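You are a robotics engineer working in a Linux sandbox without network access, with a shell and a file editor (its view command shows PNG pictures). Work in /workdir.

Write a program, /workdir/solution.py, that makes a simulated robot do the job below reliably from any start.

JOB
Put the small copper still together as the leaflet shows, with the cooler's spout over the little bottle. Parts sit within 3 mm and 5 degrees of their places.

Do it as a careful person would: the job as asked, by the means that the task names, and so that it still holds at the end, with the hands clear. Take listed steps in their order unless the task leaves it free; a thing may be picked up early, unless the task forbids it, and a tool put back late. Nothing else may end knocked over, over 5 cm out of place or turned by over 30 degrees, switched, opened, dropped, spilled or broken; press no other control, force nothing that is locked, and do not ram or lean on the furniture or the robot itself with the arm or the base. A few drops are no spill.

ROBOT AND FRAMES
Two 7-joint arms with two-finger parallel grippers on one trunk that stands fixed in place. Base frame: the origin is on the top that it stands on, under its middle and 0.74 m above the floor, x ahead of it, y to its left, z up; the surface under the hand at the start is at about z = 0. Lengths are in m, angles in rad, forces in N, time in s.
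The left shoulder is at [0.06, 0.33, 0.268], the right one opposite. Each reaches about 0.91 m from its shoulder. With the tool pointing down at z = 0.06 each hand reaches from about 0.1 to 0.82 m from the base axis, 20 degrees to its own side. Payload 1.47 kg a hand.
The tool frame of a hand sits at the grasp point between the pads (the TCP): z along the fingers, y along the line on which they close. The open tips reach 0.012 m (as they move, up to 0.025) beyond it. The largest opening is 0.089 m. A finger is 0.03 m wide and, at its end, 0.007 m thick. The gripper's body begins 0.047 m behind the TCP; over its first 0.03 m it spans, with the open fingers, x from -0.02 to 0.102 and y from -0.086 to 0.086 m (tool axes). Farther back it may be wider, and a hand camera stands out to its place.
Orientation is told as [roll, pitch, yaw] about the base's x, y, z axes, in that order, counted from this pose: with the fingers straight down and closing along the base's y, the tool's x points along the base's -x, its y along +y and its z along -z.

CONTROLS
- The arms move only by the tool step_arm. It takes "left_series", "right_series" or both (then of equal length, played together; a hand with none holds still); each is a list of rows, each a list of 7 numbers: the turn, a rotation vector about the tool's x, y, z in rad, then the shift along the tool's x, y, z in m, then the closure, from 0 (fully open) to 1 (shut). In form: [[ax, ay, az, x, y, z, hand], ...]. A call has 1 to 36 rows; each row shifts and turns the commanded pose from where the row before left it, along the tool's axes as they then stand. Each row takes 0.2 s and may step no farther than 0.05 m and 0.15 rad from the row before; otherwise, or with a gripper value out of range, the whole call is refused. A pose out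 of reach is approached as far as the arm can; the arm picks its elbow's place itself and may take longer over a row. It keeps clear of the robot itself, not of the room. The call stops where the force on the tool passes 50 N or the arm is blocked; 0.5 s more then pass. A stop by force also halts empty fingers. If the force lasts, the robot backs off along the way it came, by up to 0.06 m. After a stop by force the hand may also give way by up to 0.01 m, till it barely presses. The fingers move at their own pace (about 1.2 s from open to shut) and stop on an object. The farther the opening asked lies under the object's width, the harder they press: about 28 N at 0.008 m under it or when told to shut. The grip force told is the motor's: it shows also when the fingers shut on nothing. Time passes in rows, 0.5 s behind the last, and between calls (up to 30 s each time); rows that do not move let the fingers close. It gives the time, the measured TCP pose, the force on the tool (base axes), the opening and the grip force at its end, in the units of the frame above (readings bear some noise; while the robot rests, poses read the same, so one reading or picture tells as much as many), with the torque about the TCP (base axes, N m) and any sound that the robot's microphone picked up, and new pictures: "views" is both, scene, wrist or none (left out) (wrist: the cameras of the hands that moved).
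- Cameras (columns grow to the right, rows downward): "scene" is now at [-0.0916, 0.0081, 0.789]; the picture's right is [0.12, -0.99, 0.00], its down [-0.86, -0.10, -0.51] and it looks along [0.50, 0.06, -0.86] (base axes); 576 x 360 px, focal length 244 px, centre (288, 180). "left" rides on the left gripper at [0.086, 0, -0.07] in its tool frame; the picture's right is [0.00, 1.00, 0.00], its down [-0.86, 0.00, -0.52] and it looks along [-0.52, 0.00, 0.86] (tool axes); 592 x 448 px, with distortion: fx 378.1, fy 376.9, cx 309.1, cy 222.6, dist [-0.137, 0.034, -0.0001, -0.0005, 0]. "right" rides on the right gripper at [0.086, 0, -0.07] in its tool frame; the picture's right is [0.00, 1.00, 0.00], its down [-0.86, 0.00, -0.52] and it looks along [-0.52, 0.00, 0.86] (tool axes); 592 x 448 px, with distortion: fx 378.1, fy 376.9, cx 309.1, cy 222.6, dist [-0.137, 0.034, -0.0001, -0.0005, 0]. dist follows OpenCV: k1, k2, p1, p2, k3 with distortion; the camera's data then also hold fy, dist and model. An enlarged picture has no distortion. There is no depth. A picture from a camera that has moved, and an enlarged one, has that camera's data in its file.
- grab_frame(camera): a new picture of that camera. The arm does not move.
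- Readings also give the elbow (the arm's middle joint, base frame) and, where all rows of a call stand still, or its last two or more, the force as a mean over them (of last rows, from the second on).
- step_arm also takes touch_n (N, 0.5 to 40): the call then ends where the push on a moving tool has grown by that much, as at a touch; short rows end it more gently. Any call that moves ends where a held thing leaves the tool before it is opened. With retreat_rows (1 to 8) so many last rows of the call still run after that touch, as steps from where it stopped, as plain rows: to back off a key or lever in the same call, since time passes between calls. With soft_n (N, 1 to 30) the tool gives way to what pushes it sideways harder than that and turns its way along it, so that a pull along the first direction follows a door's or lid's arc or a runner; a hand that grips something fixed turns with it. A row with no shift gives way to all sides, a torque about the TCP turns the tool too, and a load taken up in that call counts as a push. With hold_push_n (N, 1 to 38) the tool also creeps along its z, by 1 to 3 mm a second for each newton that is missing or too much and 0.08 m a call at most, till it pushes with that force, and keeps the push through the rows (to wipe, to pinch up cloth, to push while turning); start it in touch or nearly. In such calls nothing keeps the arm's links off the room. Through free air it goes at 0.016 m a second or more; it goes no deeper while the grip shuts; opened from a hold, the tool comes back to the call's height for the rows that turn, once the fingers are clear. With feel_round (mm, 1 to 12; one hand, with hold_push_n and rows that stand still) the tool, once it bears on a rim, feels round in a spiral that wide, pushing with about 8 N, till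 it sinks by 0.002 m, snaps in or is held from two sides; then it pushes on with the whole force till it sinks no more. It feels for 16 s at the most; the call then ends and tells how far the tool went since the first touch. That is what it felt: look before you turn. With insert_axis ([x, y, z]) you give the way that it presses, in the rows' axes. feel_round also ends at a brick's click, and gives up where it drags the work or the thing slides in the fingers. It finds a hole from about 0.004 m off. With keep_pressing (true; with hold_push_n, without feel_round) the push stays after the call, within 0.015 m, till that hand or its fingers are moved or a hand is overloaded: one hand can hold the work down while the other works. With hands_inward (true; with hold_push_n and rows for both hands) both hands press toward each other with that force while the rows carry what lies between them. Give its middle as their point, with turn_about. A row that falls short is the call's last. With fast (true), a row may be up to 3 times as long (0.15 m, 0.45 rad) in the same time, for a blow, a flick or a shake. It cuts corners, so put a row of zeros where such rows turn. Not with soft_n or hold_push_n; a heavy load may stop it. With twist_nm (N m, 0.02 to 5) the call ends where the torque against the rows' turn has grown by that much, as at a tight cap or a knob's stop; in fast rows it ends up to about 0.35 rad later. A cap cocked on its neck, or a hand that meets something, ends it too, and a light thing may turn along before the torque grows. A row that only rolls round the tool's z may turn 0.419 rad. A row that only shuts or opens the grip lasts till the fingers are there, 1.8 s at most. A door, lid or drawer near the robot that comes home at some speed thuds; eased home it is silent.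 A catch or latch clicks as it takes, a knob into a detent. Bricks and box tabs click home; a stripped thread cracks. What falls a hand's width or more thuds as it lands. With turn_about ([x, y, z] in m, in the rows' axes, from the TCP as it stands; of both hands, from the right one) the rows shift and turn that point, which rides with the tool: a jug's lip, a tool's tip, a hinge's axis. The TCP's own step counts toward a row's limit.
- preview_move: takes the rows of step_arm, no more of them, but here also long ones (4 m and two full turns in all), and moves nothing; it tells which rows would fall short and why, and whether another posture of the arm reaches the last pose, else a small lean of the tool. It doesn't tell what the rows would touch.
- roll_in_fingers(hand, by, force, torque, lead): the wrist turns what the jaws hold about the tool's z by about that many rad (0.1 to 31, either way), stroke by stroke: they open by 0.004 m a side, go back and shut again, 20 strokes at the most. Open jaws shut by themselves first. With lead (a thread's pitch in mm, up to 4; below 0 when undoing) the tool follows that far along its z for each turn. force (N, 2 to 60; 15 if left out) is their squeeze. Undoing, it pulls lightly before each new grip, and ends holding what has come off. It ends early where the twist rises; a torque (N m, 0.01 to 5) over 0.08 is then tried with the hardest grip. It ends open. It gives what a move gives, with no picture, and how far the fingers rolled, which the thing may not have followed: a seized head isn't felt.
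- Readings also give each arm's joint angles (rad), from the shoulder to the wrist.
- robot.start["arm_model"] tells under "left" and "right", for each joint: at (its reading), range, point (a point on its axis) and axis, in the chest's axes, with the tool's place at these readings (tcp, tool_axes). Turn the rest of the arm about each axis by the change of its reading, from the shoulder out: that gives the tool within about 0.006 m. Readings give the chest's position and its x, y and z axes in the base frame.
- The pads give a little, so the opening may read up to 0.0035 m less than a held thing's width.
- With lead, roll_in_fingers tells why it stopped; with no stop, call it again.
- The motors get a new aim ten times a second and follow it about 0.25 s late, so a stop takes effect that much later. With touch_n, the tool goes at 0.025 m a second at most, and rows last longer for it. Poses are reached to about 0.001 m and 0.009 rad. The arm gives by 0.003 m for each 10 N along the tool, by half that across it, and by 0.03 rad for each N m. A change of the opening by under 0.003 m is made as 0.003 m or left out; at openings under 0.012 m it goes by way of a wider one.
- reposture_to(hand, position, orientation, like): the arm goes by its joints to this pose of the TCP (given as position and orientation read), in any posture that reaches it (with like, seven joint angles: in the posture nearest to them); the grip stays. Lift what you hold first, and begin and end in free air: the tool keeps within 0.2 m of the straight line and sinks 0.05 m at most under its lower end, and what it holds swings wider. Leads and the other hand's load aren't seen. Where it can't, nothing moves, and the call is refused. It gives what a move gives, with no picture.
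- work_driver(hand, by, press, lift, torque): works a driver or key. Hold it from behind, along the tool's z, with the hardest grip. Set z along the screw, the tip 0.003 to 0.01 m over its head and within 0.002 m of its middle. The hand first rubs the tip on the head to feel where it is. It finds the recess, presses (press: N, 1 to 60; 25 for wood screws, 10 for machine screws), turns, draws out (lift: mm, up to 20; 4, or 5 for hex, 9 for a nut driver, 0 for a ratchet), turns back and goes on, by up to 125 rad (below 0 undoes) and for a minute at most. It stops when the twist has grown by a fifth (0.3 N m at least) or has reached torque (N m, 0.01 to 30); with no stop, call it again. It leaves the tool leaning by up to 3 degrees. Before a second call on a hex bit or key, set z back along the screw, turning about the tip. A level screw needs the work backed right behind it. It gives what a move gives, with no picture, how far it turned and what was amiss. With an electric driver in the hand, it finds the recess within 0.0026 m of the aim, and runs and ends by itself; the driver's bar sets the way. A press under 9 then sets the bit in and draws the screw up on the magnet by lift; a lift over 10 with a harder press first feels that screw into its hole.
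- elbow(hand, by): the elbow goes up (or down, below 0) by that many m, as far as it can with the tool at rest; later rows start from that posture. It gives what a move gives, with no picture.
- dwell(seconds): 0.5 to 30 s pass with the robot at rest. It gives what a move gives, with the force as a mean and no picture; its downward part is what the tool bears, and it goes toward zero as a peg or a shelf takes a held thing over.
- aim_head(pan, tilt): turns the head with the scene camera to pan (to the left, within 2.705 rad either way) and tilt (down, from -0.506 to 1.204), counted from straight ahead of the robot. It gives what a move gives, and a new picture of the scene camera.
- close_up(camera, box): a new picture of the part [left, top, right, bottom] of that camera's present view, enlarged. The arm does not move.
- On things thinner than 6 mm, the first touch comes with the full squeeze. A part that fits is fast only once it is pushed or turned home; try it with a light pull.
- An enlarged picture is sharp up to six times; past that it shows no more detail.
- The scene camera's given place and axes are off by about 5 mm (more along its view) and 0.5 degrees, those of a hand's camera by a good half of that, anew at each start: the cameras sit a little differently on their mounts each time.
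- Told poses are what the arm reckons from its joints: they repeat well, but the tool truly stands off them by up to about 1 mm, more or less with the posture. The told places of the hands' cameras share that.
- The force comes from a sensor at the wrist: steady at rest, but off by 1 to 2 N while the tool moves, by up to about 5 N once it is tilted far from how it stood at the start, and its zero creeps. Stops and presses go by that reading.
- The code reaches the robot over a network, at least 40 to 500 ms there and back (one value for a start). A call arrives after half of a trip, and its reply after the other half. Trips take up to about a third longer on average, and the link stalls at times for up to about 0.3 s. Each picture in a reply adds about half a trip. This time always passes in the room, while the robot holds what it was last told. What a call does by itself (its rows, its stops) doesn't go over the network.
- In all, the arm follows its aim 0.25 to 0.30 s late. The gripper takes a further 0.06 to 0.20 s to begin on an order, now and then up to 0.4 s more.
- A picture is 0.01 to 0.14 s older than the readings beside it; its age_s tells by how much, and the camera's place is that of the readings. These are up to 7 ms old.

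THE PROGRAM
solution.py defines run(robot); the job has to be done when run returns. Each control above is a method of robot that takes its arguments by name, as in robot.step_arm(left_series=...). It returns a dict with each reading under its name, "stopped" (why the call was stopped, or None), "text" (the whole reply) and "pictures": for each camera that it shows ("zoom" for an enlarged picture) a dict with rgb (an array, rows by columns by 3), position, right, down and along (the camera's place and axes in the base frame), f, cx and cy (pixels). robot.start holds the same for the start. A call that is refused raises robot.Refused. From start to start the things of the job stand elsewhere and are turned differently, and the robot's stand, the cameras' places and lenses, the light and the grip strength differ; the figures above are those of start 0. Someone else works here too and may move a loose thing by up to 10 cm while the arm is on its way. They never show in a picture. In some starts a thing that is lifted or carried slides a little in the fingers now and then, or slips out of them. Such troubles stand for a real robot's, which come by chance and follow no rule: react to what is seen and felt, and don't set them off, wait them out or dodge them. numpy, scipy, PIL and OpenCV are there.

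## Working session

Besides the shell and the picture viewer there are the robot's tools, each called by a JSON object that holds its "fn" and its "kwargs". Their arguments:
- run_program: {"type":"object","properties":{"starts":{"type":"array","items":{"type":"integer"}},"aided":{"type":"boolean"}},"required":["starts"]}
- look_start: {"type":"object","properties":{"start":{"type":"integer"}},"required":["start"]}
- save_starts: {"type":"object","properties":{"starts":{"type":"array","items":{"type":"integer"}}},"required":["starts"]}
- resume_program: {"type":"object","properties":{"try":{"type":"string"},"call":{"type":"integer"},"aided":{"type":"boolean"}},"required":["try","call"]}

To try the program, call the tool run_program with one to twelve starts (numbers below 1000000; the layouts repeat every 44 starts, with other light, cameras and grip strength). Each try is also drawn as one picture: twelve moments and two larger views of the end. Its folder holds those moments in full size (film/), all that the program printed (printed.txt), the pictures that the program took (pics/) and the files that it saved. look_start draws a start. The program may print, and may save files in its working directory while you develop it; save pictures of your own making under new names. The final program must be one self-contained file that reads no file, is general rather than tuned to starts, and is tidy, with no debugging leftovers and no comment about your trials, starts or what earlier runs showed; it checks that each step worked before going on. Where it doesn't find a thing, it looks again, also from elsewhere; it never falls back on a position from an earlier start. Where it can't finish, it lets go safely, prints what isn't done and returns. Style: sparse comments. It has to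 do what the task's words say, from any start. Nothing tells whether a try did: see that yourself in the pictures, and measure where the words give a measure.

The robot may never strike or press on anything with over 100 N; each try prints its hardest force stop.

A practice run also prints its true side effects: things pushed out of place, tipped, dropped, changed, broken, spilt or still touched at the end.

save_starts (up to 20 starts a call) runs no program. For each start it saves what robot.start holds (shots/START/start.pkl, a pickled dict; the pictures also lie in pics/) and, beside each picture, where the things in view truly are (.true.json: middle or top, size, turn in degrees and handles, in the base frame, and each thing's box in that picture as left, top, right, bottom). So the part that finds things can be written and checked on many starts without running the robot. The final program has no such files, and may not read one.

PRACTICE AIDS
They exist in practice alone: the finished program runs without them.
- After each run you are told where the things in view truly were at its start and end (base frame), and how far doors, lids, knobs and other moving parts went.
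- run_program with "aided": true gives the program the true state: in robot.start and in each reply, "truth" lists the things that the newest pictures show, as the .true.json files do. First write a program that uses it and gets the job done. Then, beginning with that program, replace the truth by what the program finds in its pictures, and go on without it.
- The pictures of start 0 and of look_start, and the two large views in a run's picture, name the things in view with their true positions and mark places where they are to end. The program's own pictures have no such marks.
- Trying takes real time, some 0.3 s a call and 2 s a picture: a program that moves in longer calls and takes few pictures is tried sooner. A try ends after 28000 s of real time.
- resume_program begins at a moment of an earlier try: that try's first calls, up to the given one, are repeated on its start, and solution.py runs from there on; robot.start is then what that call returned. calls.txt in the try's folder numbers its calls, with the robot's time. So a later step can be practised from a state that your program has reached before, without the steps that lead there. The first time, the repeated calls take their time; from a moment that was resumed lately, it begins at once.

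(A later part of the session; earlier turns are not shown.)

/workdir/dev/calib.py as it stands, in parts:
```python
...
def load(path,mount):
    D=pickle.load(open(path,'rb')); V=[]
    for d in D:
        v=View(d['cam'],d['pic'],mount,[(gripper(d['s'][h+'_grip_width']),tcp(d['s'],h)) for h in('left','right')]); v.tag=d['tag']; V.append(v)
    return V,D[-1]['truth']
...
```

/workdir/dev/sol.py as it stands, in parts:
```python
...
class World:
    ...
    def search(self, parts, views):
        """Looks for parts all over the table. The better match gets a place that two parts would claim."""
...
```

```bash
cd /workdir; cat src/h_*.py; cat dev/tracing.py; ls dev runs
```

```text
# ---------------------------------------------------------------- planning grasps and routes

STANDOFF = 0.075
SPINS = spin(np.radians(np.arange(0, 360, 15)))


@dataclass
class Transfer:
    part: Part
    hand: str
    grasp: np.ndarray  # the tool's pose in the part's frame
    width: float
    goal: np.ndarray
    cost: float


def pad_placings(part, width, low, high, slant, depth):
    """Tool poses with the pads on a stretch of a part and their tips that far past its axis, the firmest first.

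    Each comes with its cost, and with what it costs more while the part hangs sideways from the pads.
    """
    axes, line = rot([0, slant, 0]) @ DOWNWARD, np.outer(np.linspace(low, high, 41), UP)
    found = []
    for height in np.arange(low - 0.012, high + 0.0125, 0.002):
        pose = frame(height * UP - (fingertip(width) - depth) * axes[:, 2], axes)
        x, _, z = apply(inverse(pose), line).T
        inset = np.minimum(0.015 - np.abs(x), 0.0225 - np.abs(fingertip(width) - 0.0225 - z))
        held = np.mean(inset > 0) * (high - low)
        if held > 0.005 and inset.max() > 0.004:
            lever = np.linalg.norm(line[inset > 0].mean(0) - part.body.middle)
            found.append((0.009 / held + 0.004 / min(inset.max(), 0.012), 1.5 * lever / held, pose))
    return sorted(found, key=lambda option: option[0] + option[1] * np.sin(slant) ** 2 / 2)


@lru_cache(None)
def grasps(part):
    """Ways to hold a part, each at every spin about its axis: tool poses in its frame, openings and both costs."""
    found = []
    for (radius, low, high), slant in product(part.grips, np.radians(np.arange(-180, 180, 15))):
        width, kept = round(2 * radius, 4), []
        balls = np.concatenate([gripper(width).balls, CAMERA.balls])
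        needed = balls[:, 3] + np.where(balls[:, 2] < -0.03, 5 * MM, -0.4 * MM)
        for depth in (0.013, 0.008, 0.004, 0):
            before = len(kept)
            for cost, sideways, pose in pad_placings(part, width, low, high, slant, depth):
                distinct = len(kept) < before + 3 and all(
                    np.linalg.norm(pose[:3, 3] - other) > (3.5 if i < before else 7) * MM
                    for i, other in enumerate(kept))
                if distinct and np.all(part.body.distance(apply(pose, balls[:, :3])) > needed):
                    kept.append(pose[:3, 3])
                    costs = np.full(len(SPINS), cost)
                    if not part.round:
                        tube = [(Shape(part.shape.solids[1]), np.eye(4))]
                        costs[clearance(carried(SPINS @ pose, hand_balls(width)), tube, 3 * MM) < 2 * MM] = np.inf
                    if part is COOLER:
                        eyes = apply(SPINS @ pose, CAMERA_IN_TOOL[None, :3, 3])[:, 0]
                        costs += 0.8 * ramp(np.abs(heading(eyes)), 1.8, 2.2)
                    found.append((SPINS @ pose, [width] * len(SPINS), costs, [sideways] * len(SPINS)))
    return tuple(map(np.array, zip(*found)))


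def backed(tools, distance):
    return tools @ frame(-distance * UP)


def lean_cost(tools):
    lean = angle_between(tools[..., :3, 2], -UP)
    return np.where(lean < 1.45, 0.8 * lean + 0.7 * lean ** 2, np.inf)


def detours(start, goal, floor, rolls):
    """Paths between two tool poses: above a floor, at many heights, bowed to either side or drawn off the robot."""
    ends = np.array([start, goal])
    sideways = unit(np.cross(UP, goal[:3, 3] - start[:3, 3]))
    heights = np.arange(max(ends[:, 2, 3].min(), floor), ends[:, 2, 3].max() + 0.3, 0.045)
    nearest = {0, 0.24 * (ends[:, 0, 3].min() < 0.22)}
    for height, x, bow, roll in product(heights, nearest, (0, 0.07, -0.07, 0.15, -0.15), rolls):
        a, b = shifted(ends, np.maximum([x, -np.inf, height] - ends[:, :3, 3], 0))
        legs = glide(start, a), glide(a, b, roll, bow * sideways + abs(a[2, 3] - b[2, 3]) / np.pi * UP), glide(b, goal)
        yield np.concatenate([piece for leg in legs for piece in (leg, leg[-1:])])


def densely(path):
    return np.concatenate([path, frame((path[1:, :3, 3] + path[:-1, :3, 3]) / 2, path[1:, :3, :3])])


class Planner:
    def __init__(self, rig, world):
        self.rig, self.world = rig, world
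        self.setbacks = {part: [] for part in PARTS}

    def obstacles(self, hand, without=None):
        other, = set(HANDS) - {hand}
        return self.world.things(without) + [self.rig.arm_shape(other)] + [
            (shape, self.rig.tool(other)) for shape in (gripper(FULL_OPENING), CAMERA)]

    def arm_gap(self, hand, joints, things):
        arm = self.rig.arms[hand]
        return clearance(arm.balls(joints)[..., arm.link >= 3, :], things, 0.06)

    def strain(self, hand, tools, widths, things):
        """How awkward tool poses are to move into and out of; infinite where the hand or the arm can't be."""
        arm, cost, gaps = self.rig.arms[hand], np.full(len(tools), np.inf), np.full(len(tools), 0.012)
        for width, distance in product(np.unique(widths), (0, STANDOFF / 2, STANDOFF)):
            pick = (widths == width) & (gaps > 1.5 * MM)
            balls = carried(backed(tools[pick], distance), hand_balls(width))
            gaps[pick] = np.minimum(gaps[pick], clearance(balls, things, 0.012))
        free = gaps > 1.5 * MM
        if free.any():
            tools, joints, worst = tools[free], arm.rest, 0
            for poses, rounds in ((tools, 30), (backed(tools, STANDOFF), 6), (shifted(tools, 0.06 * UP), 6)):
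                joints, reached = arm.solve(poses, joints, rounds)
                slack = arm.slack(np.column_stack([joints[:, :6], wrap(joints[:, 6])]))
                gap = self.arm_gap(hand, joints, things)
                span = np.linalg.norm(backed(poses, 0.25)[:, :3, 3] - arm.shoulder, axis=-1)
                awkward = 2 * ramp(slack, 0.7, 0) ** 2 + 1.5 * ramp(gap, 0.06, 0) ** 2 + 2 * ramp(span, 0.4, 0.75) ** 2
                worst = np.maximum(worst, np.where(reached & (slack > 0.03) & (gap > 0.008), awkward, np.inf))
            cost[free] = worst + 0.003 / gaps[free] - 0.25
        return cost

    def has_room(self, transfer, tool):
        balls = carried(tool, hand_balls(transfer.width))
        return clearance(balls, self.obstacles(transfer.hand, transfer.part)) > -1 * MM

    def transfers(self, part, goals, any_spin, surcharges=0):
        """Ways to take a part from where it is to one of the goal poses, about the easiest first."""
        held, widths, costs, sideways = grasps(part)
        costs = costs + sideways * np.hypot(*self.world.poses[part][:2, 2])
        picks, places = self.world.poses[part] @ held, goals[:, None, None] @ held
        for width, pick in self.setbacks[part]:
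            alike = np.sum(picks[..., :3, :3] * pick[:3, :3], axis=(-1, -2)) > 2.6
            costs = costs + 0.5 * (widths == width) + 2.5 * alike
        before, after = np.nonzero(np.eye(len(SPINS)) + any_spin)
        turn = angle_between(picks[..., :3, 1][:, before], places[..., :3, 1][:, :, after])
        hope = (costs + lean_cost(picks))[:, before] + lean_cost(places)[:, :, after] + 0.08 * turn
        hope += np.reshape(surcharges, (-1, 1, 1))
        strains = {hand: (np.full(picks.shape[:-2], np.nan), np.full(places.shape[:-2], np.nan)) for hand in HANDS}
        offered = -np.inf
        for bound in hope.min() + np.array([0.7, 1.6, 3, np.inf]):
            goal, style, pair = np.nonzero(hope < bound)
            totals = []
            for hand, known in strains.items():
                total = hope[goal, style, pair]
                for tools, strain, index in zip((picks, places), known,
                                                ((style, before[pair]), (goal, style, after[pair]))):
                    new = np.zeros(strain.shape, bool)
                    new[tuple(axis[total < np.inf] for axis in index)] = True
                    new &= np.isnan(strain)
                    strain[new] = self.strain(hand, tools[new], np.broadcast_to(widths, new.shape)[new],
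                                              self.obstacles(hand, part))
                    total = total + np.nan_to_num(strain[index], nan=np.inf, posinf=np.inf)
                totals.append(total)
            totals = np.array(totals)
            sides, chosen = np.nonzero((totals >= offered) & (totals < bound))
            for side, i in sorted(zip(sides, chosen), key=lambda at: totals[at]):
                yield Transfer(part, list(HANDS)[side], held[style[i], before[pair[i]]], widths[style[i], 0],
                               goals[goal[i]] @ SPINS[after[pair[i]] - before[pair[i]]], totals[side, i])
            offered = bound

    def raised(self, hand, part, pose):
        """How far a part must rise from a pose to be free of everything."""
        rises = np.arange(0.03, 0.125, 0.005)
        balls = carried(shifted(pose, np.outer(rises, UP)), part.shape.balls)
        return rises[np.argmax(clearance(balls, self.obstacles(hand, part), 0.018))] * UP

    def routes(self, hand, start, joints, goal, width, part=None, grasp=None):
        """Paths from start to goal that keep clear of things, each with the joints at its end.

        Roomy ones come first, and among those the low and short ones, so that a part wouldn't fall far.
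        """
        arm, things = self.rig.arms[hand], self.obstacles(hand, part)
        balls = [gripper(width).balls, CAMERA.balls] + ([carried(inverse(grasp), part.shape.balls)] if part else [])
        balls = np.concatenate(balls)
        first, last = clearance(carried(np.array([start, goal]), balls), things) - 3 * MM
        tracks = {roll: arm.follow(glide(start, goal, roll), joints) for roll in (0, 2 * np.pi, -2 * np.pi)}
        rolls = [roll for roll, track in tracks.items() if track is None or arm.slack(track[-1]) > -0.5]
        paths = sorted(detours(start, goal, 0 if part else 0.2, rolls), key=lambda path: path[:, 2, 3].sum())
        gaps, tried = np.full(len(paths), np.inf), 0
        for margin in np.minimum([0.025, 0.007], min(first, max(last, -2 * MM))):
            for i, path in enumerate(paths):
                for poses in (path[2::6], densely(path)):
                    if gaps[i] >= margin:
                        gaps[i] = min(gaps[i], clearance(carried(poses, balls), things).min())
                if gaps[i] >= margin and tried < 40:
                    gaps[i], tried, track = -np.inf, tried + 1, arm.follow(path, joints)
                    if track is not None and arm.slack(track[3:]).min() >= 0:
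                        room = self.arm_gap(hand, track, self.world.things(part)[len(ROBOT):])
                        if room.min() > min(0.035, room[0], room[-1]) - 0.005:
                            yield path, track[-1]

    def rehearse(self, transfer):
        """The path to the part, if the arm can take it there and on to its goal, and whether it can take it at all."""
        part, hand, width, rig = transfer.part, transfer.hand, transfer.width, self.rig
        pick, place = self.world.poses[part] @ transfer.grasp, transfer.goal @ transfer.grasp
        ready = backed(pick, STANDOFF)
        lifted = shifted(pick, self.raised(hand, part, self.world.poses[part]))
        hover = shifted(place, self.raised(hand, part, transfer.goal))
        for path, joints in islice(self.routes(hand, rig.tool(hand), rig.joints(hand), ready,
                                               min(width + GAPE, FULL_OPENING)), 3):
            taking = np.concatenate([path, glide(ready, pick), glide(pick, lifted)])
            if rig.allows(hand, taking):
                for onward, _ in islice(self.routes(hand, lifted, joints, hover, width, part, transfer.grasp), 3):
                    if rig.allows(hand, np.concatenate([taking, onward, glide(hover, place),
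                                                        glide(place, backed(place, STANDOFF))])):
                        return path, True
                return None, True
        return None, False

    def choose(self, part, goals, any_spin, limit=np.inf, surcharges=0):
        """The easiest transfer that the arm can do, with the path to the part. Ends like failed ones are skipped."""
        blamed = []
        for transfer in self.transfers(part, goals, any_spin, surcharges) if len(goals) else ():
            if len(blamed) >= 36 or transfer.cost > limit:
                break
            hand, ends = transfer.hand, (self.world.poses[part] @ transfer.grasp, transfer.goal @ transfer.grasp)
            if all(sum(share for side, pose, share in blamed
                       if side == hand and np.all(np.less(apart(end, pose), (0.06, 0.33)))) < 1 for end in ends):
                path, takes = self.rehearse(transfer)
                if path is not None:
                    return transfer, path
                blamed += [(hand, ends[0], 0.34 if takes else 1), (hand, ends[1], float(takes))]
        return None

    def free_spots(self, part, count):
        """Level, open places to set a part down, the roomiest near it first."""
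        spots = apply(self.world.board, lattice(np.arange(-0.15, 0.18, 0.015), np.arange(-0.42, 0.42, 0.015),
                                                [0]).reshape(-1, 3)) * [1, 1, 0]
        levels = self.world.ground(spots[:, None] + (part.body.radius + 0.01) * around(np.arange(0, 6.3, 0.5)))
        spots[:, 2] = levels[:, 0]
        spots = spots[(np.ptp(levels, axis=1) == 0) & (levels[:, 0] < PLATE_TOP * MM)]
        things = [thing for thing in self.world.things(part) if thing[0] not in (FURNITURE, BOARD)]
        room = clearance(np.pad(spots[:, None] + np.outer([0.02, 0.06, 0.12], UP), ((0, 0), (0, 0), (0, 1))), things, 0.2)
        merit = room - 0.08 * np.linalg.norm(spots - self.world.poses[part][:3, 3], axis=-1)
        chosen = []
        for i in np.argsort(-merit):
            if room[i] > np.abs(part.shape.bounds[:, :2]).max() + 0.02 and all(
                    np.linalg.norm(spots[i] - spot) > 0.09 for spot in chosen):
                chosen.append(spots[i])
        return np.array(chosen[:count]).reshape(-1, 3)

    def put_aside(self, part, limit=np.inf):
        """A transfer that stands a part in an open place, or the pipe in its holder."""
        if part is PIPE:
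            return self.choose(part, (self.world.board @ PIPE_IN_HOLDER)[None], False, limit)
        return self.choose(part, frame(self.free_spots(part, 6)), True, limit)

    def plan(self, part):
        """The next transfer that gets a part to its seat: straight there, or first to a better stance on the table."""
        blocker, seat = self.world.in_the_way(part), self.world.seat(part)[None]
        if blocker:
            return self.put_aside(blocker)
        return (self.choose(part, seat, part.round, 6) or (part is not PIPE and self.put_aside(part, 7.5))
                or self.choose(part, seat, part.round, 10) or self.lay_better(part)
                or self.choose(part, seat, part.round))

    def lay_better(self, part):
        """A transfer that lays a part in an open place, turned so that it is easy to take it further from there."""
        pose, lies, onward_costs = self.world.poses[part], [], []
        upside_down = pose[2, :3] @ SEATS[part][2, :3] < -0.7
        stance = frame(axes=rot([0, np.pi / 2, 0]) if upside_down else pose[:3, :3]) @ frame(-part.shape.middle)
        for spot, turn in product(self.free_spots(part, 3), SPINS[::3]):
            self.world.poses[part], = rested(part.shape, shifted(turn @ stance, spot)[None], self.world.ground)
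            goals = self.world.seat(part)[None] if part is PIPE else frame(spot[None])
            for onward in islice(self.transfers(part, goals, part is not PIPE), 1):
                lies.append(self.world.poses[part])
                onward_costs.append(onward.cost)
        self.world.poses[part] = pose
        return self.choose(part, np.array(lies), upside_down, surcharges=onward_costs)


# ================= dev instrumentation
import time as _time, pickle as _pickle, traceback as _tb
np.set_printoptions(precision=1, suppress=True, linewidth=200)
_NAMES={'spirit burner':BURNER,'fire drum':DRUM,'copper boiler':BOILER,'brass lavender column':COLUMN,'copper onion head':HEAD,'little bottle':BOTTLE,'copper cooler':COOLER,'swan neck pipe':PIPE}
class _S: log=None; t0=_time.time(); job=None; truth={}; views=[]; depth=0; calls=0
def _log(*a):
    print('%4.0f %3d'%(_time.time()-_S.t0,_S.calls),*a,file=_S.log,flush=True)
def _p(T): return '(%.1f %.1f %.1f) tilt %.1f to %.0f'%(*T[:3,3]*1e3,np.degrees(angle_between(T[:3,2],UP)),np.degrees(heading(T[:3,2])))
def _t(T): return '(%.0f %.0f %.0f) lean %.0f to %.0f cam %.0f'%(*T[:3,3]*1e3,np.degrees(angle_between(T[:3,2],-UP)),np.degrees(heading(-T[:3,2])),np.degrees(heading(T[:3,0])))
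def _d(a,b): return '%s mm %s deg'%((b[:3,3]-a[:3,3])*1e3,np.degrees(rotvec(b[:3,:3]@a[:3,:3].T)))
def _tr(part,pose):
    for n,p in _NAMES.items():
        if p is part and n in _S.truth:
            t=_S.truth[n]; return ' |err %s tilt %s yaw %s'%((apply(pose,part.shape.middle)-t['centre'])*1e3,t.get('tilt'),t.get('yaw'))
    return ''
def _wrap(cls,name):
    def deco(f):
        orig=getattr(cls,name); setattr(cls,name,lambda *a,**k:f(orig,*a,**k))
    return deco
@_wrap(Rig,'call')
def _(o,s,control,**k):
    r=o(s,control,**k); _S.calls+=1
    if r.get('truth'): _S.truth.update({t['name']:t for t in r['truth']} if isinstance(r['truth'],list) else r['truth'])
    if r.get('stopped'): _log('      STOP',control,r['stopped'][:130].replace('the force on the tool changed by as much as was asked','TOUCH').split('; the commanded')[0])
    for line in r['text'].split('\n'):
        if any(w in line.lower() for w in ('sound','thud','heard','fell short','falls short')): _log('      NOTE',line[:200])
    return r
@_wrap(Rig,'allows')
def _(o,s,h,path):
    rows=s.rows(h,path[np.unique(np.linspace(0,len(path)-1,36).astype(int))])
    try: text=s.robot.preview_move(**{h+'_series':rows})['text']
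    except s.robot.Refused as e: text='REFUSED '+str(e)
    r='every row is in reach' in text
    if not r:
        import re
        m=re.search(r'row (\d+)',text); at=path[np.unique(np.linspace(0,len(path)-1,36).astype(int))][min(int(m.group(1)),len(rows))-1] if m else path[-1]
        _log('    preview refused',h[0],'at',_t(at),'of',len(rows),re.sub(r'(\d+, )+','..',' '.join(text.split()))[:230])
    return r
@_wrap(Rig,'follow')
def _(o,s,h,path,**k):
    r=o(s,h,path,**k)
    _log('    go',h[0],len(path),k or '',_t(path[-1]),'off',_d(path[-1],s.tool(h)),'F',s.force(h),'w%.1f'%(s.width(h)*1e3),'' if r else 'SHORT')
    return r
@_wrap(Rig,'grip')
def _(o,s,h,w):
    o(s,h,w); _log('    grip',h[0],'%.0f ->%.1f'%(w*1e3,s.width(h)*1e3),'F',s.force(h))
@_wrap(Rig,'reposture')
def _(o,s,h,g):
    _log('    REPOSTURE',h); o(s,h,g)
@_wrap(Rig,'look')
def _(o,s,*a):
    v=o(s,*a); v.picture['n']=len(_S.views); w=_S.job.world
    _S.views.append(dict(cam=v.camera,board=w.board,pic=dict(v.picture,rgb=cv2.imencode('.png',v.picture['rgb'])[1]),s={k:x for k,x in s.state.items() if k not in('pictures','truth','text')},truth=dict(_S.truth),
                         poses={p.name:x for p,x in w.poses.items()},stand=w.stand,mount=dict(s.mount),fits=[],call=_S.calls))
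    return v
@_wrap(World,'calibrate')
def _(o,s,views,mount):
    r=o(s,views,mount); _log('calibrate',r,len(views),_p(s.stand),_d(s.stand,s.board),*['%s %s'%(c,_d(np.eye(4),m)) for c,m in mount.items()]); return r
@_wrap(World,'search')
def _(o,s,parts,views,*a):
    _log('search',[p.name for p in parts],'views',[v.picture['n'] for v in views]); _S.depth+=1; o(s,parts,views,*a); _S.depth-=1
    for p in parts: _log('  found',p.name,*((_p(s.poses[p]),'score %.2f'%likeness(p,p.shape,s.poses[p][None],views,1)[0][0],_tr(p,s.poses[p])) if p in s.poses else ['NOT']))
@_wrap(World,'match')
def _(o,s,part,view):
    r=o(s,part,view); _S.matches.append('%s %.2f'%(part.name[:4],r)); return r
@_wrap(World,'refine')
def _(o,s,part,views,slack):
    b=s.poses[part]; r=o(s,part,views,slack)
    if not _S.depth:
        n=views[0].picture['n']
        for v in views: _S.views[v.picture['n']]['fits'].append(('refine',part.name,b,s.poses[part],r))
        _log('  refine #%d'%n,part.name,'sup',*['%.2f'%x for x in r],_p(s.poses[part]),'moved',_d(b,s.poses[part]),_tr(part,s.poses[part]))
    return r
@_wrap(World,'gauge')
def _(o,s,part,tool,grasp,view):
    g,r=o(s,part,tool,grasp,view); n=view.picture['n']; a,b=tool@inverse(grasp),tool@inverse(g); _S.views[n]['fits'].append(('gauge',part.name,a,b,r))
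    _log('  gauge #%d'%n,part.name,'sup %.2f'%r,'in tool',_d(inverse(grasp),inverse(g)),_tr(part,b)); return g,r
@_wrap(World,'sight_seat')
def _(o,s,part,view,*a):
    r=o(s,part,view,*a); _log('  seat',_d(s.seat(part),r)); return r
@_wrap(Planner,'plan')
def _(o,s,part):
    t=_time.time(); r=o(s,part); tr=r and r[0]
    _log('PLAN',part.name,'%.0fs'%(_time.time()-t),tr and '%s w%.0f c%.1f pick %s place %s%s'%(tr.hand[0],tr.width*1e3,tr.cost,_t(s.world.poses[tr.part]@tr.grasp),_t(tr.goal@tr.grasp),'' if apart(tr.goal,s.world.seat(part))[0]<1e-3 else ' STAGING '+tr.part.name)); return r
@_wrap(World,'stand_is_there')
def _(o,s,v):
    r=o(s,v)
    p,sup=fit_pose(STAND,s.stand,[v],[2*MM,2*MM,0,0,0,0.01],[6*MM,3*MM],s.in_front(None)[1:]); _S.matches.append('STAND%s %.2f %.1f'%('' if r else ' MOVED',sup[0],apart(p,s.stand)[0]*1e3)); return r
@_wrap(Job,'inspect')
def _(o,s):
    _log('INSPECT'); o(s); _log('MISFITS',*['%.2f'%s.world.misfit(p) for p in PARTS])
@_wrap(Job,'travel')
def _(o,s,h,*a):
    r=o(s,h,*a)
    if not r: _log('  TRAVEL FAILED',h,_t(a[0]),s.rig.joints(h))
    return r
@_wrap(Job,'take_stock')
def _(o,s):
    _S.matches=[]; o(s); _log('stock',*_S.matches,'| undone',len(s.undone()))
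@_wrap(Job,'lower')
def _(o,s,h,place,*a):
    r=o(s,h,place,*a); _log('  lower %.1f'%(r*1e3),_d(place,s.rig.tool(h)),'F',s.rig.force(h)); return r
@_wrap(Job,'put')
def _(o,s,tr):
    r=o(s,tr); p=tr.part
    _log('PUT',p.name,r,'misfit %.2f'%s.world.misfit(p),_d(s.world.seat(p),s.world.poses[p]) if p in s.world.poses else 'lost'); return r
@_wrap(Job,'__init__')
def _(o,s,robot):
    o(s,robot); _S.job=s
_run=run
def run(robot):
    _S.log=open('log.txt','w'); _S.t0=_time.time(); _S.views=[]; _S.calls=0; _S.truth={}
    try: _run(robot)
    except BaseException: _log(_tb.format_exc()); print('CRASH',_tb.format_exc()[-400:])
    finally: _pickle.dump(_S.views,open('views.pkl','wb')); _log('end t',_S.job.rig.state['t'])
dev:
base0.py
build.sh
calib.py
chk.py
collect.py
colours.py
ed.py
find1.py
gam.py
lf.sh
lg.sh
ls.sh
meas.py
mem.py
mont.py
obs.py
plan1.py
plan2.py
plan3.py
plan4.py
prep.py
ref2.py
refine.py
refparts.py
see.py
sol.py
state.py
tg.py
tracing.py
tstand.py
views.py
world0.py
world1.py

runs:
002_start1
004_start0
005_start0
006_start35
007_start35
008_start35
009_start0
009_start19
009_start34
010_start1
010_start14
010_start21
010_start25
010_start38
010_start8
016_start0
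016_start1
016_start2
016_start25
016_start34
016_start38
016_start5
016_start8
017_start1
017_start10
017_start15
017_start2
017_start25
017_start38
017_start4
017_start5
018_start1
018_start10
018_start11
018_start15
018_start16
018_start18
018_start19
018_start2
```

```bash
cd /workdir; for s in 1 2 10 11 15 16 18 19; do echo "== $s"; grep -E "(refine|gauge|PUT|found) .*pipe|MISFITS|lower" runs/018_start$s/log.txt | tail -n 40 | awk '/pipe/{f=1} f' | cut -c1-230 | head -9; done
```

```text
== 1
1237 246   refine #73 pipe sup 0.51 0.64 (439.5 -284.8 100.4) tilt 90.2 to 90 moved [ 0.2  0.4 -0.1] mm [-0.2 -0.1 -0.4] deg  |err [-0.4  0.  -2.2] tilt 0 yaw -90.0
1253 252   gauge #74 pipe sup 0.58 in tool [-4.   0.6  0.8] mm [ -2.9 -40.    0.2] deg  |err [  1.1 -32.5  14.7] tilt 7 yaw -83.0
1262 255   lower inf [ 0.3  0.2 -5.2] mm [-0.3  0.3 -0.3] deg F [-0.3 -0.8 -2.8]
1265 257   gauge #75 pipe sup 0.33 in tool [1.1 0.9 0.6] mm [  0.2 -48.    0.6] deg  |err [  8.  -64.    4.3] tilt 43 yaw -83.0
1273 259   lower 30.7 [ 0.9 -0.6 30.7] mm [-0.  -0.  -0.3] deg F [ 0.8  1.4 -4.4]
1276 261   gauge #76 pipe sup 0.30 in tool [-1.  -0.9 -5.8] mm [ 0.3 42.5 -1.2] deg  |err [ -0.  -23.7 -35.5] tilt 91 yaw 161.0
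1282 263   lower 34.5 [-0.5 -0.5 34.5] mm [-0.1 -0.   0. ] deg F [ 0.  -0.8 -3. ]
1294 267   gauge #77 pipe sup 0.32 in tool [ 7.9 -0.9  1.2] mm [  3.7 -26.5   2.9] deg  |err [-11.7 -53.6 -33.7] tilt 95 yaw 118.0
1318 275   refine #78 pipe sup 0.11 0.16 (438.0 -282.9 120.0) tilt 91.8 to 91 moved [-2.5  1.9  2. ] mm [-1.6 -0.   0.9] deg  |err [-80.   22.8  52.5] tilt 98 yaw 107.0
== 2
1112 220   refine #62 pipe sup 0.49 0.63 (390.3 -235.6 100.3) tilt 89.2 to 90 moved [ 0.4 -0.3 -0.2] mm [ 0.8 -0.   0. ] deg  |err [ 0.3 -0.  -2.3] tilt 0 yaw -90.0
1125 226   gauge #63 pipe sup 0.55 in tool [ 1.5  0.2 -0.2] mm [-0.8  2.3 -0.5] deg  |err [-0.5 -2.5 -1.7] tilt 1 yaw -82.0
1131 229   lower 13.3 [ 0.8 -0.2 13.3] mm [ 0.3 -0.  -0.1] deg F [-0.4 -1.2  0. ]
1134 231   gauge #64 pipe sup 0.59 in tool [-0.5 -0.1  0. ] mm [ 0.5 -1.   0.1] deg  |err [ 0.5 -1.4 -1.5] tilt 1 yaw -83.0
1140 234   lower 14.4 [ 0.4  1.  14.4] mm [ 0.4 -0.3  0.1] deg F [-0.4 -0.5  0.8]
1143 236   gauge #65 pipe sup 0.55 in tool [0.3 0.1 0.3] mm [-0.8  1.6  0. ] deg  |err [-0.5 -2.9 -1.6] tilt 0 yaw -82.0
1149 239   lower 12.7 [ 0.3  0.1 12.7] mm [-0.2  0.4 -0.1] deg F [-0.3 -0.6  0.3]
1158 243   gauge #66 pipe sup 0.56 in tool [-0.1 -0.2 -1.3] mm [ 1.  -1.   0.5] deg  |err [ 0.5 -2.4 -0.9] tilt 2 yaw -90.0
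1182 251   refine #67 pipe sup 0.33 0.27 (390.8 -234.5 129.3) tilt 89.6 to 90 moved [ 0.2  1.5 -4.2] mm [-0.6  1.1 -0.3] deg  |err [ 0.3 -0.1 26.8] tilt 0 yaw -90.0
== 10
1596 381   refine #106 pipe sup 0.62 0.50 (369.6 12.2 288.2) tilt 90.7 to 98 moved [ 1.5  0.2 -1.7] mm [-0.7 -0.5  0.1] deg  |err [-0.1  0.7 -4.4] tilt 0 yaw -82.0
1596 381 PUT pipe True misfit 1.40 [ 2.2  1.6 -3.2] mm [-0.6 -0.4  0.2] deg
1606 385   refine #109 pipe sup 0.65 0.60 (370.1 12.1 288.7) tilt 90.3 to 98 moved [ 0.5 -0.1  0.5] mm [ 0.2  1.1 -0.1] deg  |err [-0.4  0.8 -3.9] tilt 0 yaw -82.0
1619 391   gauge #110 pipe sup 0.60 in tool [ 0.4 -0.7 -1.5] mm [ 2.7 -1.1  1. ] deg  |err [ 2.5  2.1 -2.4] tilt 1 yaw -82.0
1630 394   lower 13.5 [ 1.3  0.5 13.5] mm [-0.6  0.  -0.3] deg F [-0.2  0.8  0.4]
1634 396   gauge #111 pipe sup 0.63 in tool [-0.1  0.3  0.2] mm [ 0.  -0.3  0.1] deg  |err [ 1.9  2.2 -2.7] tilt 2 yaw -82.0
1641 399   lower 12.8 [ 0.8  0.  12.8] mm [-0.6  0.3 -0. ] deg F [ 0.3  0.6 -0.1]
1645 401   gauge #112 pipe sup 0.62 in tool [0.3 0.3 0.6] mm [ 0.1 -0.   0.1] deg  |err [ 2.   2.  -3.1] tilt 3 yaw -82.0
1651 404   lower 12.4 [ 0.4 -0.3 12.4] mm [-0.6 -0.3  0.3] deg F [0.2 0.7 0. ]
== 11
 925 188   refine #54 pipe sup 0.43 0.72 (440.0 -184.6 100.6) tilt 90.7 to 90 moved [0.2 0.3 0.2] mm [-0.7 -1.1 -0.2] deg  |err [ 0.8 -0.1 -2. ] tilt 0 yaw -90.0
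 939 194   gauge #55 pipe sup 0.53 in tool [-0.8  0.1 -0.1] mm [ 5.   0.9 -0.2] deg  |err [ 0.8  0.3 -2.6] tilt 6 yaw -82.0
 949 197   lower -1.1 [ 0.6  0.7 -1.1] mm [-0.2  0.2 -0.2] deg F [-0.3 -0.2  0.1]
 963 202   refine #56 pipe sup 0.58 0.44 (367.9 61.2 291.2) tilt 90.0 to 97 moved [-1.2  0.2  1.1] mm [ 0.2 -0.2 -0.7] deg  |err [-0.1  0.2 -1.4] tilt 0 yaw -83.0
 963 202 PUT pipe True misfit 0.44 [-0.4  1.3  0. ] mm [ 0.  -0.  -0.7] deg
1003 210   refine #59 pipe sup 0.51 0.60 0.55 (368.3 61.0 291.2) tilt 90.0 to 98 moved [ 0.3 -0.2  0. ] mm [ 0.  -0.   0.8] deg  |err [ 0.3 -0.  -1.4] tilt 0 yaw -83.0
1003 210 MISFITS 0.17 0.21 0.24 0.26 0.27 0.32 0.56 0.35
== 15
1125 221   refine #66 pipe sup 0.54 0.72 (440.2 -184.3 100.2) tilt 91.2 to 90 moved [ 1.   0.1 -0.4] mm [-1.2  0.1 -0.3] deg  |err [ 0.2 -0.2 -2.4] tilt 0 yaw -90.0
1144 227   gauge #67 pipe sup 0.64 in tool [0.3 0.2 0.4] mm [-2.7  1.6 -0.2] deg  |err [-0.2  1.  -2.1] tilt 3 yaw -82.0
1153 230   lower -1.9 [ 0.3 -0.5 -1.9] mm [-0.2 -0.   0.3] deg F [0.1 0.  0.3]
1165 235   refine #68 pipe sup 0.69 0.46 (367.2 61.2 291.3) tilt 90.0 to 98 moved [-0.6  1.1  1.9] mm [ 0.2  0.  -0.4] deg  |err [-0.8  1.2 -1.3] tilt 0 yaw -82.0
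1165 235 PUT pipe True misfit 0.30 [-0.4  0.8  0. ] mm [-0.   0.   0.4] deg
1196 243   refine #71 pipe sup 0.54 0.54 0.62 (367.6 61.0 291.3) tilt 90.0 to 99 moved [ 0.5 -0.3  0. ] mm [0.  0.  0.5] deg  |err [-0.4  1.  -1.3] tilt 0 yaw -82.0
1196 243 MISFITS 0.12 0.38 0.34 0.26 0.14 0.24 0.49 0.18
== 16
 965 192   refine #55 pipe sup 0.57 0.69 (390.4 -234.9 100.0) tilt 90.9 to 90 moved [ 0.2  0.3 -0.4] mm [-0.9 -0.  -0.5] deg  |err [ 0.4 -0.5 -2.5] tilt 0 yaw -90.0
 982 198   gauge #56 pipe sup 0.61 in tool [-0.1  1.   0.7] mm [ 0.2  1.1 -0.2] deg  |err [ 0.5  0.9 -1.4] tilt 1 yaw -83.0
 991 201   lower -0.7 [ 0.5 -0.1 -0.7] mm [-0.1 -0.3 -0.2] deg F [0.1 0.3 0.5]
1006 206   refine #57 pipe sup 0.60 0.48 (319.2 9.9 291.3) tilt 90.0 to 97 moved [-0.2  0.2  0.7] mm [ 0.1  0.3 -0.6] deg  |err [ 0.2 -0.1 -1.3] tilt 0 yaw -83.0
1006 206 PUT pipe True misfit 0.17 [0.5 0.2 0. ] mm [ 0.   0.  -0.7] deg
1046 214   refine #60 pipe sup 0.55 0.50 0.60 (319.1 9.7 291.3) tilt 90.0 to 98 moved [-0.1 -0.2  0. ] mm [ 0.  -0.   0.9] deg  |err [ 0.1 -0.3 -1.3] tilt 0 yaw -83.0
1046 214 MISFITS 0.08 0.24 0.55 0.25 0.20 0.18 0.29 0.14
== 18
1011 189   refine #54 pipe sup 0.50 0.67 (389.3 -85.2 100.9) tilt 90.2 to 89 moved [ 0.2 -0.5  0.5] mm [-0.2 -0.7 -0.5] deg  |err [-0.3 -0.3 -1.7] tilt 0 yaw -90.0
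1029 195   gauge #55 pipe sup 0.61 in tool [-1.1  0.   0.4] mm [ 1.8 -0.5  0.5] deg  |err [ 1.7  0.5 -2.2] tilt 0 yaw -83.0
1036 198   lower 14.1 [-0.3 -0.7 14.1] mm [-0.5  0.3 -0.1] deg F [0.  0.4 0.7]
1040 200   gauge #56 pipe sup 0.65 in tool [0.3 0.4 0.5] mm [0.1 0.  0.1] deg  |err [ 0.8  0.6 -2.5] tilt 2 yaw -82.0
1054 203   lower -1.8 [ 0.7  0.1 -1.8] mm [ 0.1 -0.6  0.4] deg F [0.6 0.5 0.7]
1070 208   refine #57 pipe sup 0.55 0.51 (316.0 160.7 291.3) tilt 90.0 to 97 moved [-2.4  0.4  1.8] mm [-0.1  0.6 -0.5] deg  |err [-1.   0.7 -1.3] tilt 0 yaw -83.0
1070 208 PUT pipe True misfit 0.58 [-1.6  0.6  0. ] mm [ 0.  -0.  -0.6] deg
1104 216   refine #60 pipe sup 0.51 0.54 0.46 (316.7 160.4 291.3) tilt 90.0 to 96 moved [ 0.7 -0.3  0. ] mm [ 0.   0.  -0.9] deg  |err [-0.3  0.4 -1.3] tilt 0 yaw -83.0
1104 216 MISFITS 0.32 0.51 0.05 0.33 0.44 0.35 0.38 0.33
== 19
1052 187   refine #54 pipe sup 0.55 0.64 (389.8 -184.1 102.9) tilt 90.2 to 90 moved [0.3 1.2 2.4] mm [-0.2 -0.5  0.2] deg  |err [0.2 0.8 0.3] tilt 0 yaw -90.0
1072 193   gauge #55 pipe sup 0.60 in tool [0.  0.2 2.2] mm [ 1.4  1.1 -0. ] deg  |err [-0.4  1.1 -1.3] tilt 1 yaw -82.0
1084 196   lower 0.2 [-0.2  0.1  0.2] mm [ 0.3  0.  -0.4] deg F [-0.1  0.6  0.8]
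1102 201   refine #56 pipe sup 0.62 0.60 (318.0 58.6 291.2) tilt 90.0 to 97 moved [-0.3 -1.1 -0.2] mm [-0.3 -0.  -0.4] deg  |err [-1.  -0.4 -1.4] tilt 0 yaw -83.0
1102 201 PUT pipe True misfit 0.39 [-0.4 -1.1  0. ] mm [-0.  -0.  -0.8] deg
1143 209   refine #59 pipe sup 0.60 0.50 0.55 (318.2 58.7 291.2) tilt 90.0 to 98 moved [0.2 0.  0. ] mm [0.  0.  0.9] deg  |err [-0.8 -0.3 -1.4] tilt 0 yaw -83.0
1143 209 MISFITS 0.19 0.21 0.20 0.46 0.37 0.51 0.16 0.35
```

```bash
cd /workdir; cat dev/state.py dev/see.py dev/tg.py dev/plan4.py dev/ed.py; python3 - <<'E'
import json,glob
f=sorted(glob.glob('shots/10/pics/*.true.json'))
print(f)
d=json.load(open([x for x in f if 'scene' in x][0]))
print(json.dumps(d)[:3000])
E
```

```text
import sys; sys.path.insert(0,'dev')
from see import *
import time
class Fake:
    class Refused(Exception): pass
    def __init__(s,start): s.start=start
    def preview_move(s,**k): return dict(text='every row is in reach')
def job_at(r,n):
    D=views_of(r); d=D[n]; st=int(r.split(':')[1])%44
    start=pickle.load(open('/workdir/shots/%d/start.pkl'%(st if st<40 else 0),'rb'))
    job=Job(Fake(start)); job.rig.state.update(d['s']); job.rig.mount.update(D[-1]['mount'])
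    w=job.world; w.stand=d['stand']; w.board=d.get('board',d['stand']); w.poses={BY[k]:v for k,v in d['poses'].items()}; w.find_leaflet(D[0]['view'])
    return job,D
import sys,glob; sys.path.insert(0,'dev')
from calib import *
BY={p.name:p for p in PARTS}
np.set_printoptions(precision=1,suppress=True,linewidth=170)
def rundir(r): return r if '/' in r else glob.glob('/workdir/runs/'+r.replace(':','_start')+('' if ':' in r else '_*'))[0]
def views_of(r):
    D=pickle.load(open(rundir(r)+'/views.pkl','rb')); last=D[-1]['mount']
    for d in D:
        pic=dict(d['pic'],rgb=cv2.imdecode(d['pic']['rgb'],1)); s=d['s']
        masks=[(gripper(max(0,round(s[h+'_grip_width'],4)),1),tcp(s,h)) for h in HANDS]+[(CAMERA,tcp(s,h)) for h in HANDS if h!=d['cam']]
        d['view']=View(d['cam'],pic,last,masks); d['tool']=tcp(s,d['cam']) if d['cam']!='scene' else None
    return D
def show(d,crop=True,overlay=True):
    v=d['view']; items={BY[n]:p for n,p in d['poses'].items()}; focus=None
    for f in d['fits']: items[BY[f[1]]]=f[3]; focus=(BY[f[1]],f[3])
    it=[(p.shape,x) for p,x in items.items()]+([(STAND,d['stand'])] if d['stand'] is not None else [])
    k=2 if crop and focus else 1
    im=draw(v,it if overlay else [],scale=k)
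    if crop and focus:
        c=apply(focus[1],focus[0].shape.middle); u=v.project(c)*k; r=int(k*1.35*focus[0].shape.radius*v.f/np.linalg.norm(c-v.eye))
        im=np.pad(im,((2*r,2*r),(2*r,2*r),(0,0)))[int(u[1])+r:int(u[1])+3*r,int(u[0])+r:int(u[0])+3*r]
    return im
if __name__=='__main__':
    D=views_of(sys.argv[1]); a=[x for x in sys.argv[2:] if x[0]!='-']; o=[x for x in sys.argv[2:] if x[0]=='-']
    ims=[show(D[int(n)],'-w' not in o,'-r' not in o) for n in a]; c=min(len(ims),3 if len(ims)!=4 else 2)
    mont(ims,c,'/tmp/a.png',{1:900,2:600,3:460}[c],a)
import sys; sys.path.insert(0,'dev')
from see import *
NAMES={'burner':'spirit burner','drum':'fire drum','boiler':'copper boiler','column':'brass lavender column','head':'copper onion head','bottle':'little bottle','cooler':'copper cooler','pipe':'swan neck pipe'}
for r in sys.argv[1:]:
    D=views_of(r)
    for n,d in enumerate(D):
        for f in d['fits']:
            if f[0]!='gauge': continue
            part=BY[f[1]]; pose=f[2]; tool=d['tool']; grasp=inverse(pose)@tool; view=d['view']
            axis = pose[:3, 2]
            across = unit(np.cross(axis, np.cross(tool[:3, 1], axis)))
            pad=apply(grasp,(fingertip(part.grips[0,0]*2)-0.008)*UP)
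            pivot = frame(pose[:3, 3] + pad[2] * axis, np.column_stack([np.cross(across, axis), across, axis]))
            out=[]
            for turn,slack in ((0,2*MM),(0,6*MM),(-.35,5*MM),(.35,5*MM),(-.7,5*MM),(.7,5*MM)):
                spread = np.array([slack, 1 * MM, slack, 0.02, 25 * slack, 0 if part.round else 25 * slack])
                p0=pivot@frame(axes=rot([0,turn,0]))@inverse(pivot)@pose
                p,(s,)=fit_pose(part.shape, p0, [view], spread, [3 * slack, 1.5 * slack, 2 * MM, 1 * MM], (),spread, pivot)
                e=np.linalg.norm(apply(p,part.shape.middle)-d['truth'][NAMES[part.name]]['centre'])*1e3
                out.append((s,e,np.degrees(angle_between(p[:3,2],UP))))
            out=np.array(out); b=out[:2,0].max(); k=2+out[2:,0].argmax()
            if out[k,0]>b+0.02 or out[out[:2,0].argmax(),1]>3: print(r,n,part.name,'true tilt',d['truth'][NAMES[part.name]]['tilt'],' '.join('%.2f/%.0f/%.0f'%tuple(o) for o in out),flush=True)
import sys; sys.path.insert(0,'dev')
from state import *
def _t(T): return '(%.0f %.0f %.0f) lean %.0f to %.0f cam %.0f'%(*T[:3,3]*1e3,np.degrees(angle_between(T[:3,2],-UP)),np.degrees(heading(-T[:3,2])),np.degrees(heading(T[:3,0])))
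job,D=job_at(sys.argv[1],int(sys.argv[2])); part=BY[sys.argv[3]]; P=job.planner
o=Planner.rehearse; t0=time.time()
def reh(s,tr):
    r=o(s,tr); pick=s.world.poses[tr.part]@tr.grasp
    print('%3.0f'%(time.time()-t0),tr.hand[0],'w%.0f c%.1f'%(tr.width*1e3,tr.cost),_t(pick),'->',_t(tr.goal@tr.grasp),'OK' if r[0] is not None else 'PLACE' if r[1] else 'PICK',flush=True); return r
Planner.rehearse=reh
oc=Planner.choose
def ch(s,part,goals,*a,**k):
    print('%3.0f'%(time.time()-t0),'choose',len(goals)); return oc(s,part,goals,*a,**k)
Planner.choose=ch
if '-v' in sys.argv:
    import inspect,textwrap,sol
    src=textwrap.dedent(inspect.getsource(Planner.routes))
    src=src.replace("            if clearance(carried(densely(path)","            WHY.append('c' if clearance(carried(densely(path), balls), things).min() < margin else (lambda t: 'k' if t is None else 'j%d'%(1+np.argmin(np.minimum(t[3:]-arm.limits[0],arm.limits[1]-t[3:]).min(0))) if arm.slack(t[3:]).min()<0 else 'a' if self.arm_gap(hand, t[3:], self.world.things(part)[len(ROBOT):]).min() <= 0.005 else 'OK')(arm.follow(path,joints)))\n            if clearance(carried(densely(path)")
    sol.WHY=[]; exec(src,sol.__dict__); Planner.routes=sol.routes; o2=Planner.rehearse
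    def reh2(s,tr):
        sol.WHY.clear(); r=o2(s,tr); print('     ',' '.join(sol.WHY)); return r
    Planner.rehearse=reh2
r=P.plan(part); print(bool(r),time.time()-t0)
if r:
    tr,path=r; pick=job.world.poses[tr.part]@tr.grasp; print(np.round(path[::3,:3,3].T*1e3))
    j=job.rig.arms[tr.hand].follow(path,job.rig.joints(tr.hand))[-1]; t=time.time()
    on,_=next(P.routes(tr.hand,shifted(pick,P.raised(tr.hand,part,job.world.poses[part])),j,shifted(tr.goal@tr.grasp,P.raised(tr.hand,part,tr.goal)),tr.width,part,tr.grasp)); print(len(on),time.time()-t); print(np.round(on[::2,:3,3].T*1e3))
def sub(f,a,b):
    f=f if '/' in f else __import__('glob').glob('/workdir/src/%s_*.py'%f)[0]
    s=open(f).read(); assert s.count(a)==1,(f,a,s.count(a)); open(f,'w').write(s.replace(a,b))
def between(f,a,b,new):
    f=f if '/' in f else __import__('glob').glob('/workdir/src/%s_*.py'%f)[0]
    s=open(f).read(); assert s.count(a)==1,(f,a,s.count(a)); i=s.index(a); j=s.index(b,i) if b else len(s); open(f,'w').write(s[:i]+new+s[j:])
['shots/10/pics/000_left.true.json', 'shots/10/pics/000_right.true.json', 'shots/10/pics/000_scene.true.json']
{"time_s": 0.0, "things": [{"name": "spirit burner", "centre": [0.321, 0.303, 0.034], "size": [0.035, 0.035, 0.043], "yaw": 24.0, "tilt": 0, "foot_top_z": [0.012, 0.055], "box": [184, 171, 198, 185]}, {"name": "fire drum", "centre": [0.202, 0.265, 0.028], "size": [0.058, 0.057, 0.055], "yaw": -1.0, "tilt": 0, "foot_top_z": [0.0, 0.055], "box": [182, 201, 208, 228]}, {"name": "copper boiler", "centre": [0.454, 0.228, 0.054], "size": [0.09, 0.09, 0.084], "yaw": -140.0, "tilt": 0, "foot_top_z": [0.012, 0.096], "box": [206, 122, 236, 152]}, {"name": "brass lavender column", "centre": [0.44, 0.347, 0.038], "size": [0.053, 0.053, 0.052], "yaw": -95.0, "tilt":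 0, "foot_top_z": [0.012, 0.064], "box": [172, 131, 193, 153]}, {"name": "copper onion head", "centre": [0.305, -0.155, 0.049], "size": [0.058, 0.058, 0.074], "yaw": -90.0, "tilt": 0, "foot_top_z": [0.012, 0.086], "box": [334, 176, 354, 197]}, {"name": "little bottle", "centre": [0.192, -0.29, 0.014], "size": [0.028, 0.027, 0.06], "yaw": 90.0, "tilt": 90, "foot_top_z": [-0.003, 0.03], "box": [386, 217, 398, 240]}, {"name": "copper cooler", "centre": [0.313, -0.3, 0.06], "size": [0.055, 0.09, 0.096], "yaw": -90.0, "tilt": 0, "foot_top_z": [0.012, 0.108], "box": [381, 165, 408, 204]}, {"name": "swan neck pipe", "centre": [0.44, -0.235, 0.061], "size": [0.144, 0.018, 0.098], "yaw": -90.0, "tilt": 0, "foot_top_z": [0.011, 0.11], "box": [346, 135, 394, 152]}, {"name": "still stand", "centre": [0.355, 0.015, 0.072], "size": [0.23, 0.124, 0.12], "yaw": -90.0, "tilt": 0, "foot_top_z": [0.012, 0.132], "box": [247, 138, 325, 194]}, {"name": "still board", "centre": [0.365, 0.015, 0.032], "size": [0.72, 0.25, 0.064], "yaw": -90.0, "tilt": 0, "foot_top_z": [0.0, 0.064], "box": [162, 135, 409, 215]}, {"name": "still leaflet", "centre": [0.615, -0.285, 0.133], "size": [0.42, 0.193, 0.265], "yaw": -90.0, "tilt": 0, "foot_top_z": [0.0, 0.265], "box": [315, 36, 472, 139]}]}
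```

```bash
cd /workdir; for d in runs/01[678]_*; do echo "$d: $(grep -c 'PUT' $d/log.txt) puts; $(grep -E 'STOP|NOTE' $d/log.txt | grep -v TOUCH | cut -c10-110 | sort | uniq -c | tr -s ' ' | tr '\n' ';')"; done; ls runs/018_start1; sed -n 1,40p runs/018_start1/printed.txt | cut -c1-300
```

```text
runs/016_start0: 12 puts; 
runs/016_start1: 7 puts;  1 STOP step_arm stopped in row 1 (left hand): the held thing left the tool; 1 STOP step_arm stopped in row 5 (left hand): the held thing left the tool;
runs/016_start2: 4 puts; 
runs/016_start25: 5 puts;  1 STOP step_arm stopped in row 6 (left hand): the held thing left the tool;
runs/016_start34: 10 puts; 
runs/016_start38: 11 puts; 
runs/016_start5: 0 puts; 
runs/016_start8: 10 puts;  1 STOP step_arm stopped in row 2 (left hand): the held thing left the tool;
runs/017_start1: 5 puts;  1 NOTE heard: thud; 1 NOTE heard: thud, thud, thud; 1 STOP step_arm stopped in row 30 (left hand): the held thing left the tool;
runs/017_start10: 0 puts; 
runs/017_start15: 8 puts;  1 STOP step_arm stopped in row 6 (left hand): the held thing left the tool;
runs/017_start2: 7 puts; 
runs/017_start25: 9 puts; 
runs/017_start38: 10 puts; 
runs/017_start4: 10 puts; 
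runs/017_start5: 8 puts; 
runs/018_start1: 12 puts;  1 NOTE heard: thud;
runs/018_start10: 24 puts;  1 NOTE heard: thud, thud;
runs/018_start11: 10 puts; 
runs/018_start15: 11 puts;  1 STOP step_arm stopped in row 6 (left hand): the held thing left the tool;
runs/018_start16: 10 puts; 
runs/018_start18: 10 puts; 
runs/018_start19: 10 puts; 
runs/018_start2: 12 puts;  1 STOP step_arm stopped in row 2 (left hand): the arm was blocked (forearm on something outside);
calls.txt
film
film.png
log.txt
pics
printed.txt
solution.py
views.pkl
Stopped: the pipe won't go into place. Not in place: pipe.
```

```bash
cd /workdir; for d in runs/01[78]_*; do echo "$d: $(grep gauge $d/log.txt | python3 -c "
import sys,re,numpy as np
for l in sys.stdin:
    m=re.search(r'gauge #\d+ (\w+) sup (\S+) in tool \[(.*?)\] mm \[(.*?)\] deg',l)
    a=np.array(m.group(3).split(),float); b=np.array(m.group(4).split(),float)
    if np.linalg.norm(a)>3 or np.linalg.norm(b[:2])>4: print(m.group(1),a,b,end='; ')
")"; done | cut -c1-400
```

```text
runs/017_start1: 
runs/017_start10: 
runs/017_start15: head [ 2.9  0.3 -2. ] [ 0.  -0.   0.1]; 
runs/017_start2: 
runs/017_start25: 
runs/017_start38: bottle [3.5 0.2 0.9] [ 0.1 -3.7  0.1]; 
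runs/017_start4: 
runs/017_start5: 
runs/018_start1: drum [-1.9  0.5  6.3] [0.1 0.7 0. ]; bottle [ 0.9 -0.  -3.2] [0.  0.  0.2]; bottle [-51.3   0.3 -23.3] [ -0. -57.   0.]; bottle [1.1 0.5 3.4] [0.2 6.1 0.4]; pipe [-4.   0.6  0.8] [ -2.9 -40.    0.2]; pipe [1.1 0.9 0.6] [  0.2 -48.    0.6]; pipe [-1.  -0.9 -5.8] [ 0.3 42.5 -1.2]; pipe [ 7.9 -0.9  1.2] [  3.7 -26.5   2.9]; 
runs/018_start10: pipe [-1.7  0.1  1.1] [-9.7 -3.  -6.1]; pipe [ 2.8 -0.5 -2. ] [1.2 0.1 0.1]; 
runs/018_start11: pipe [-0.8  0.1 -0.1] [ 5.   0.9 -0.2]; 
runs/018_start15: head [ 3.1  0.3 -3.2] [-0.   0.2 -0.1]; 
runs/018_start16: column [-1.3  0.5  6.2] [-0.2  0.1 -0.1]; 
runs/018_start18: 
runs/018_start19: 
runs/018_start2: 
```

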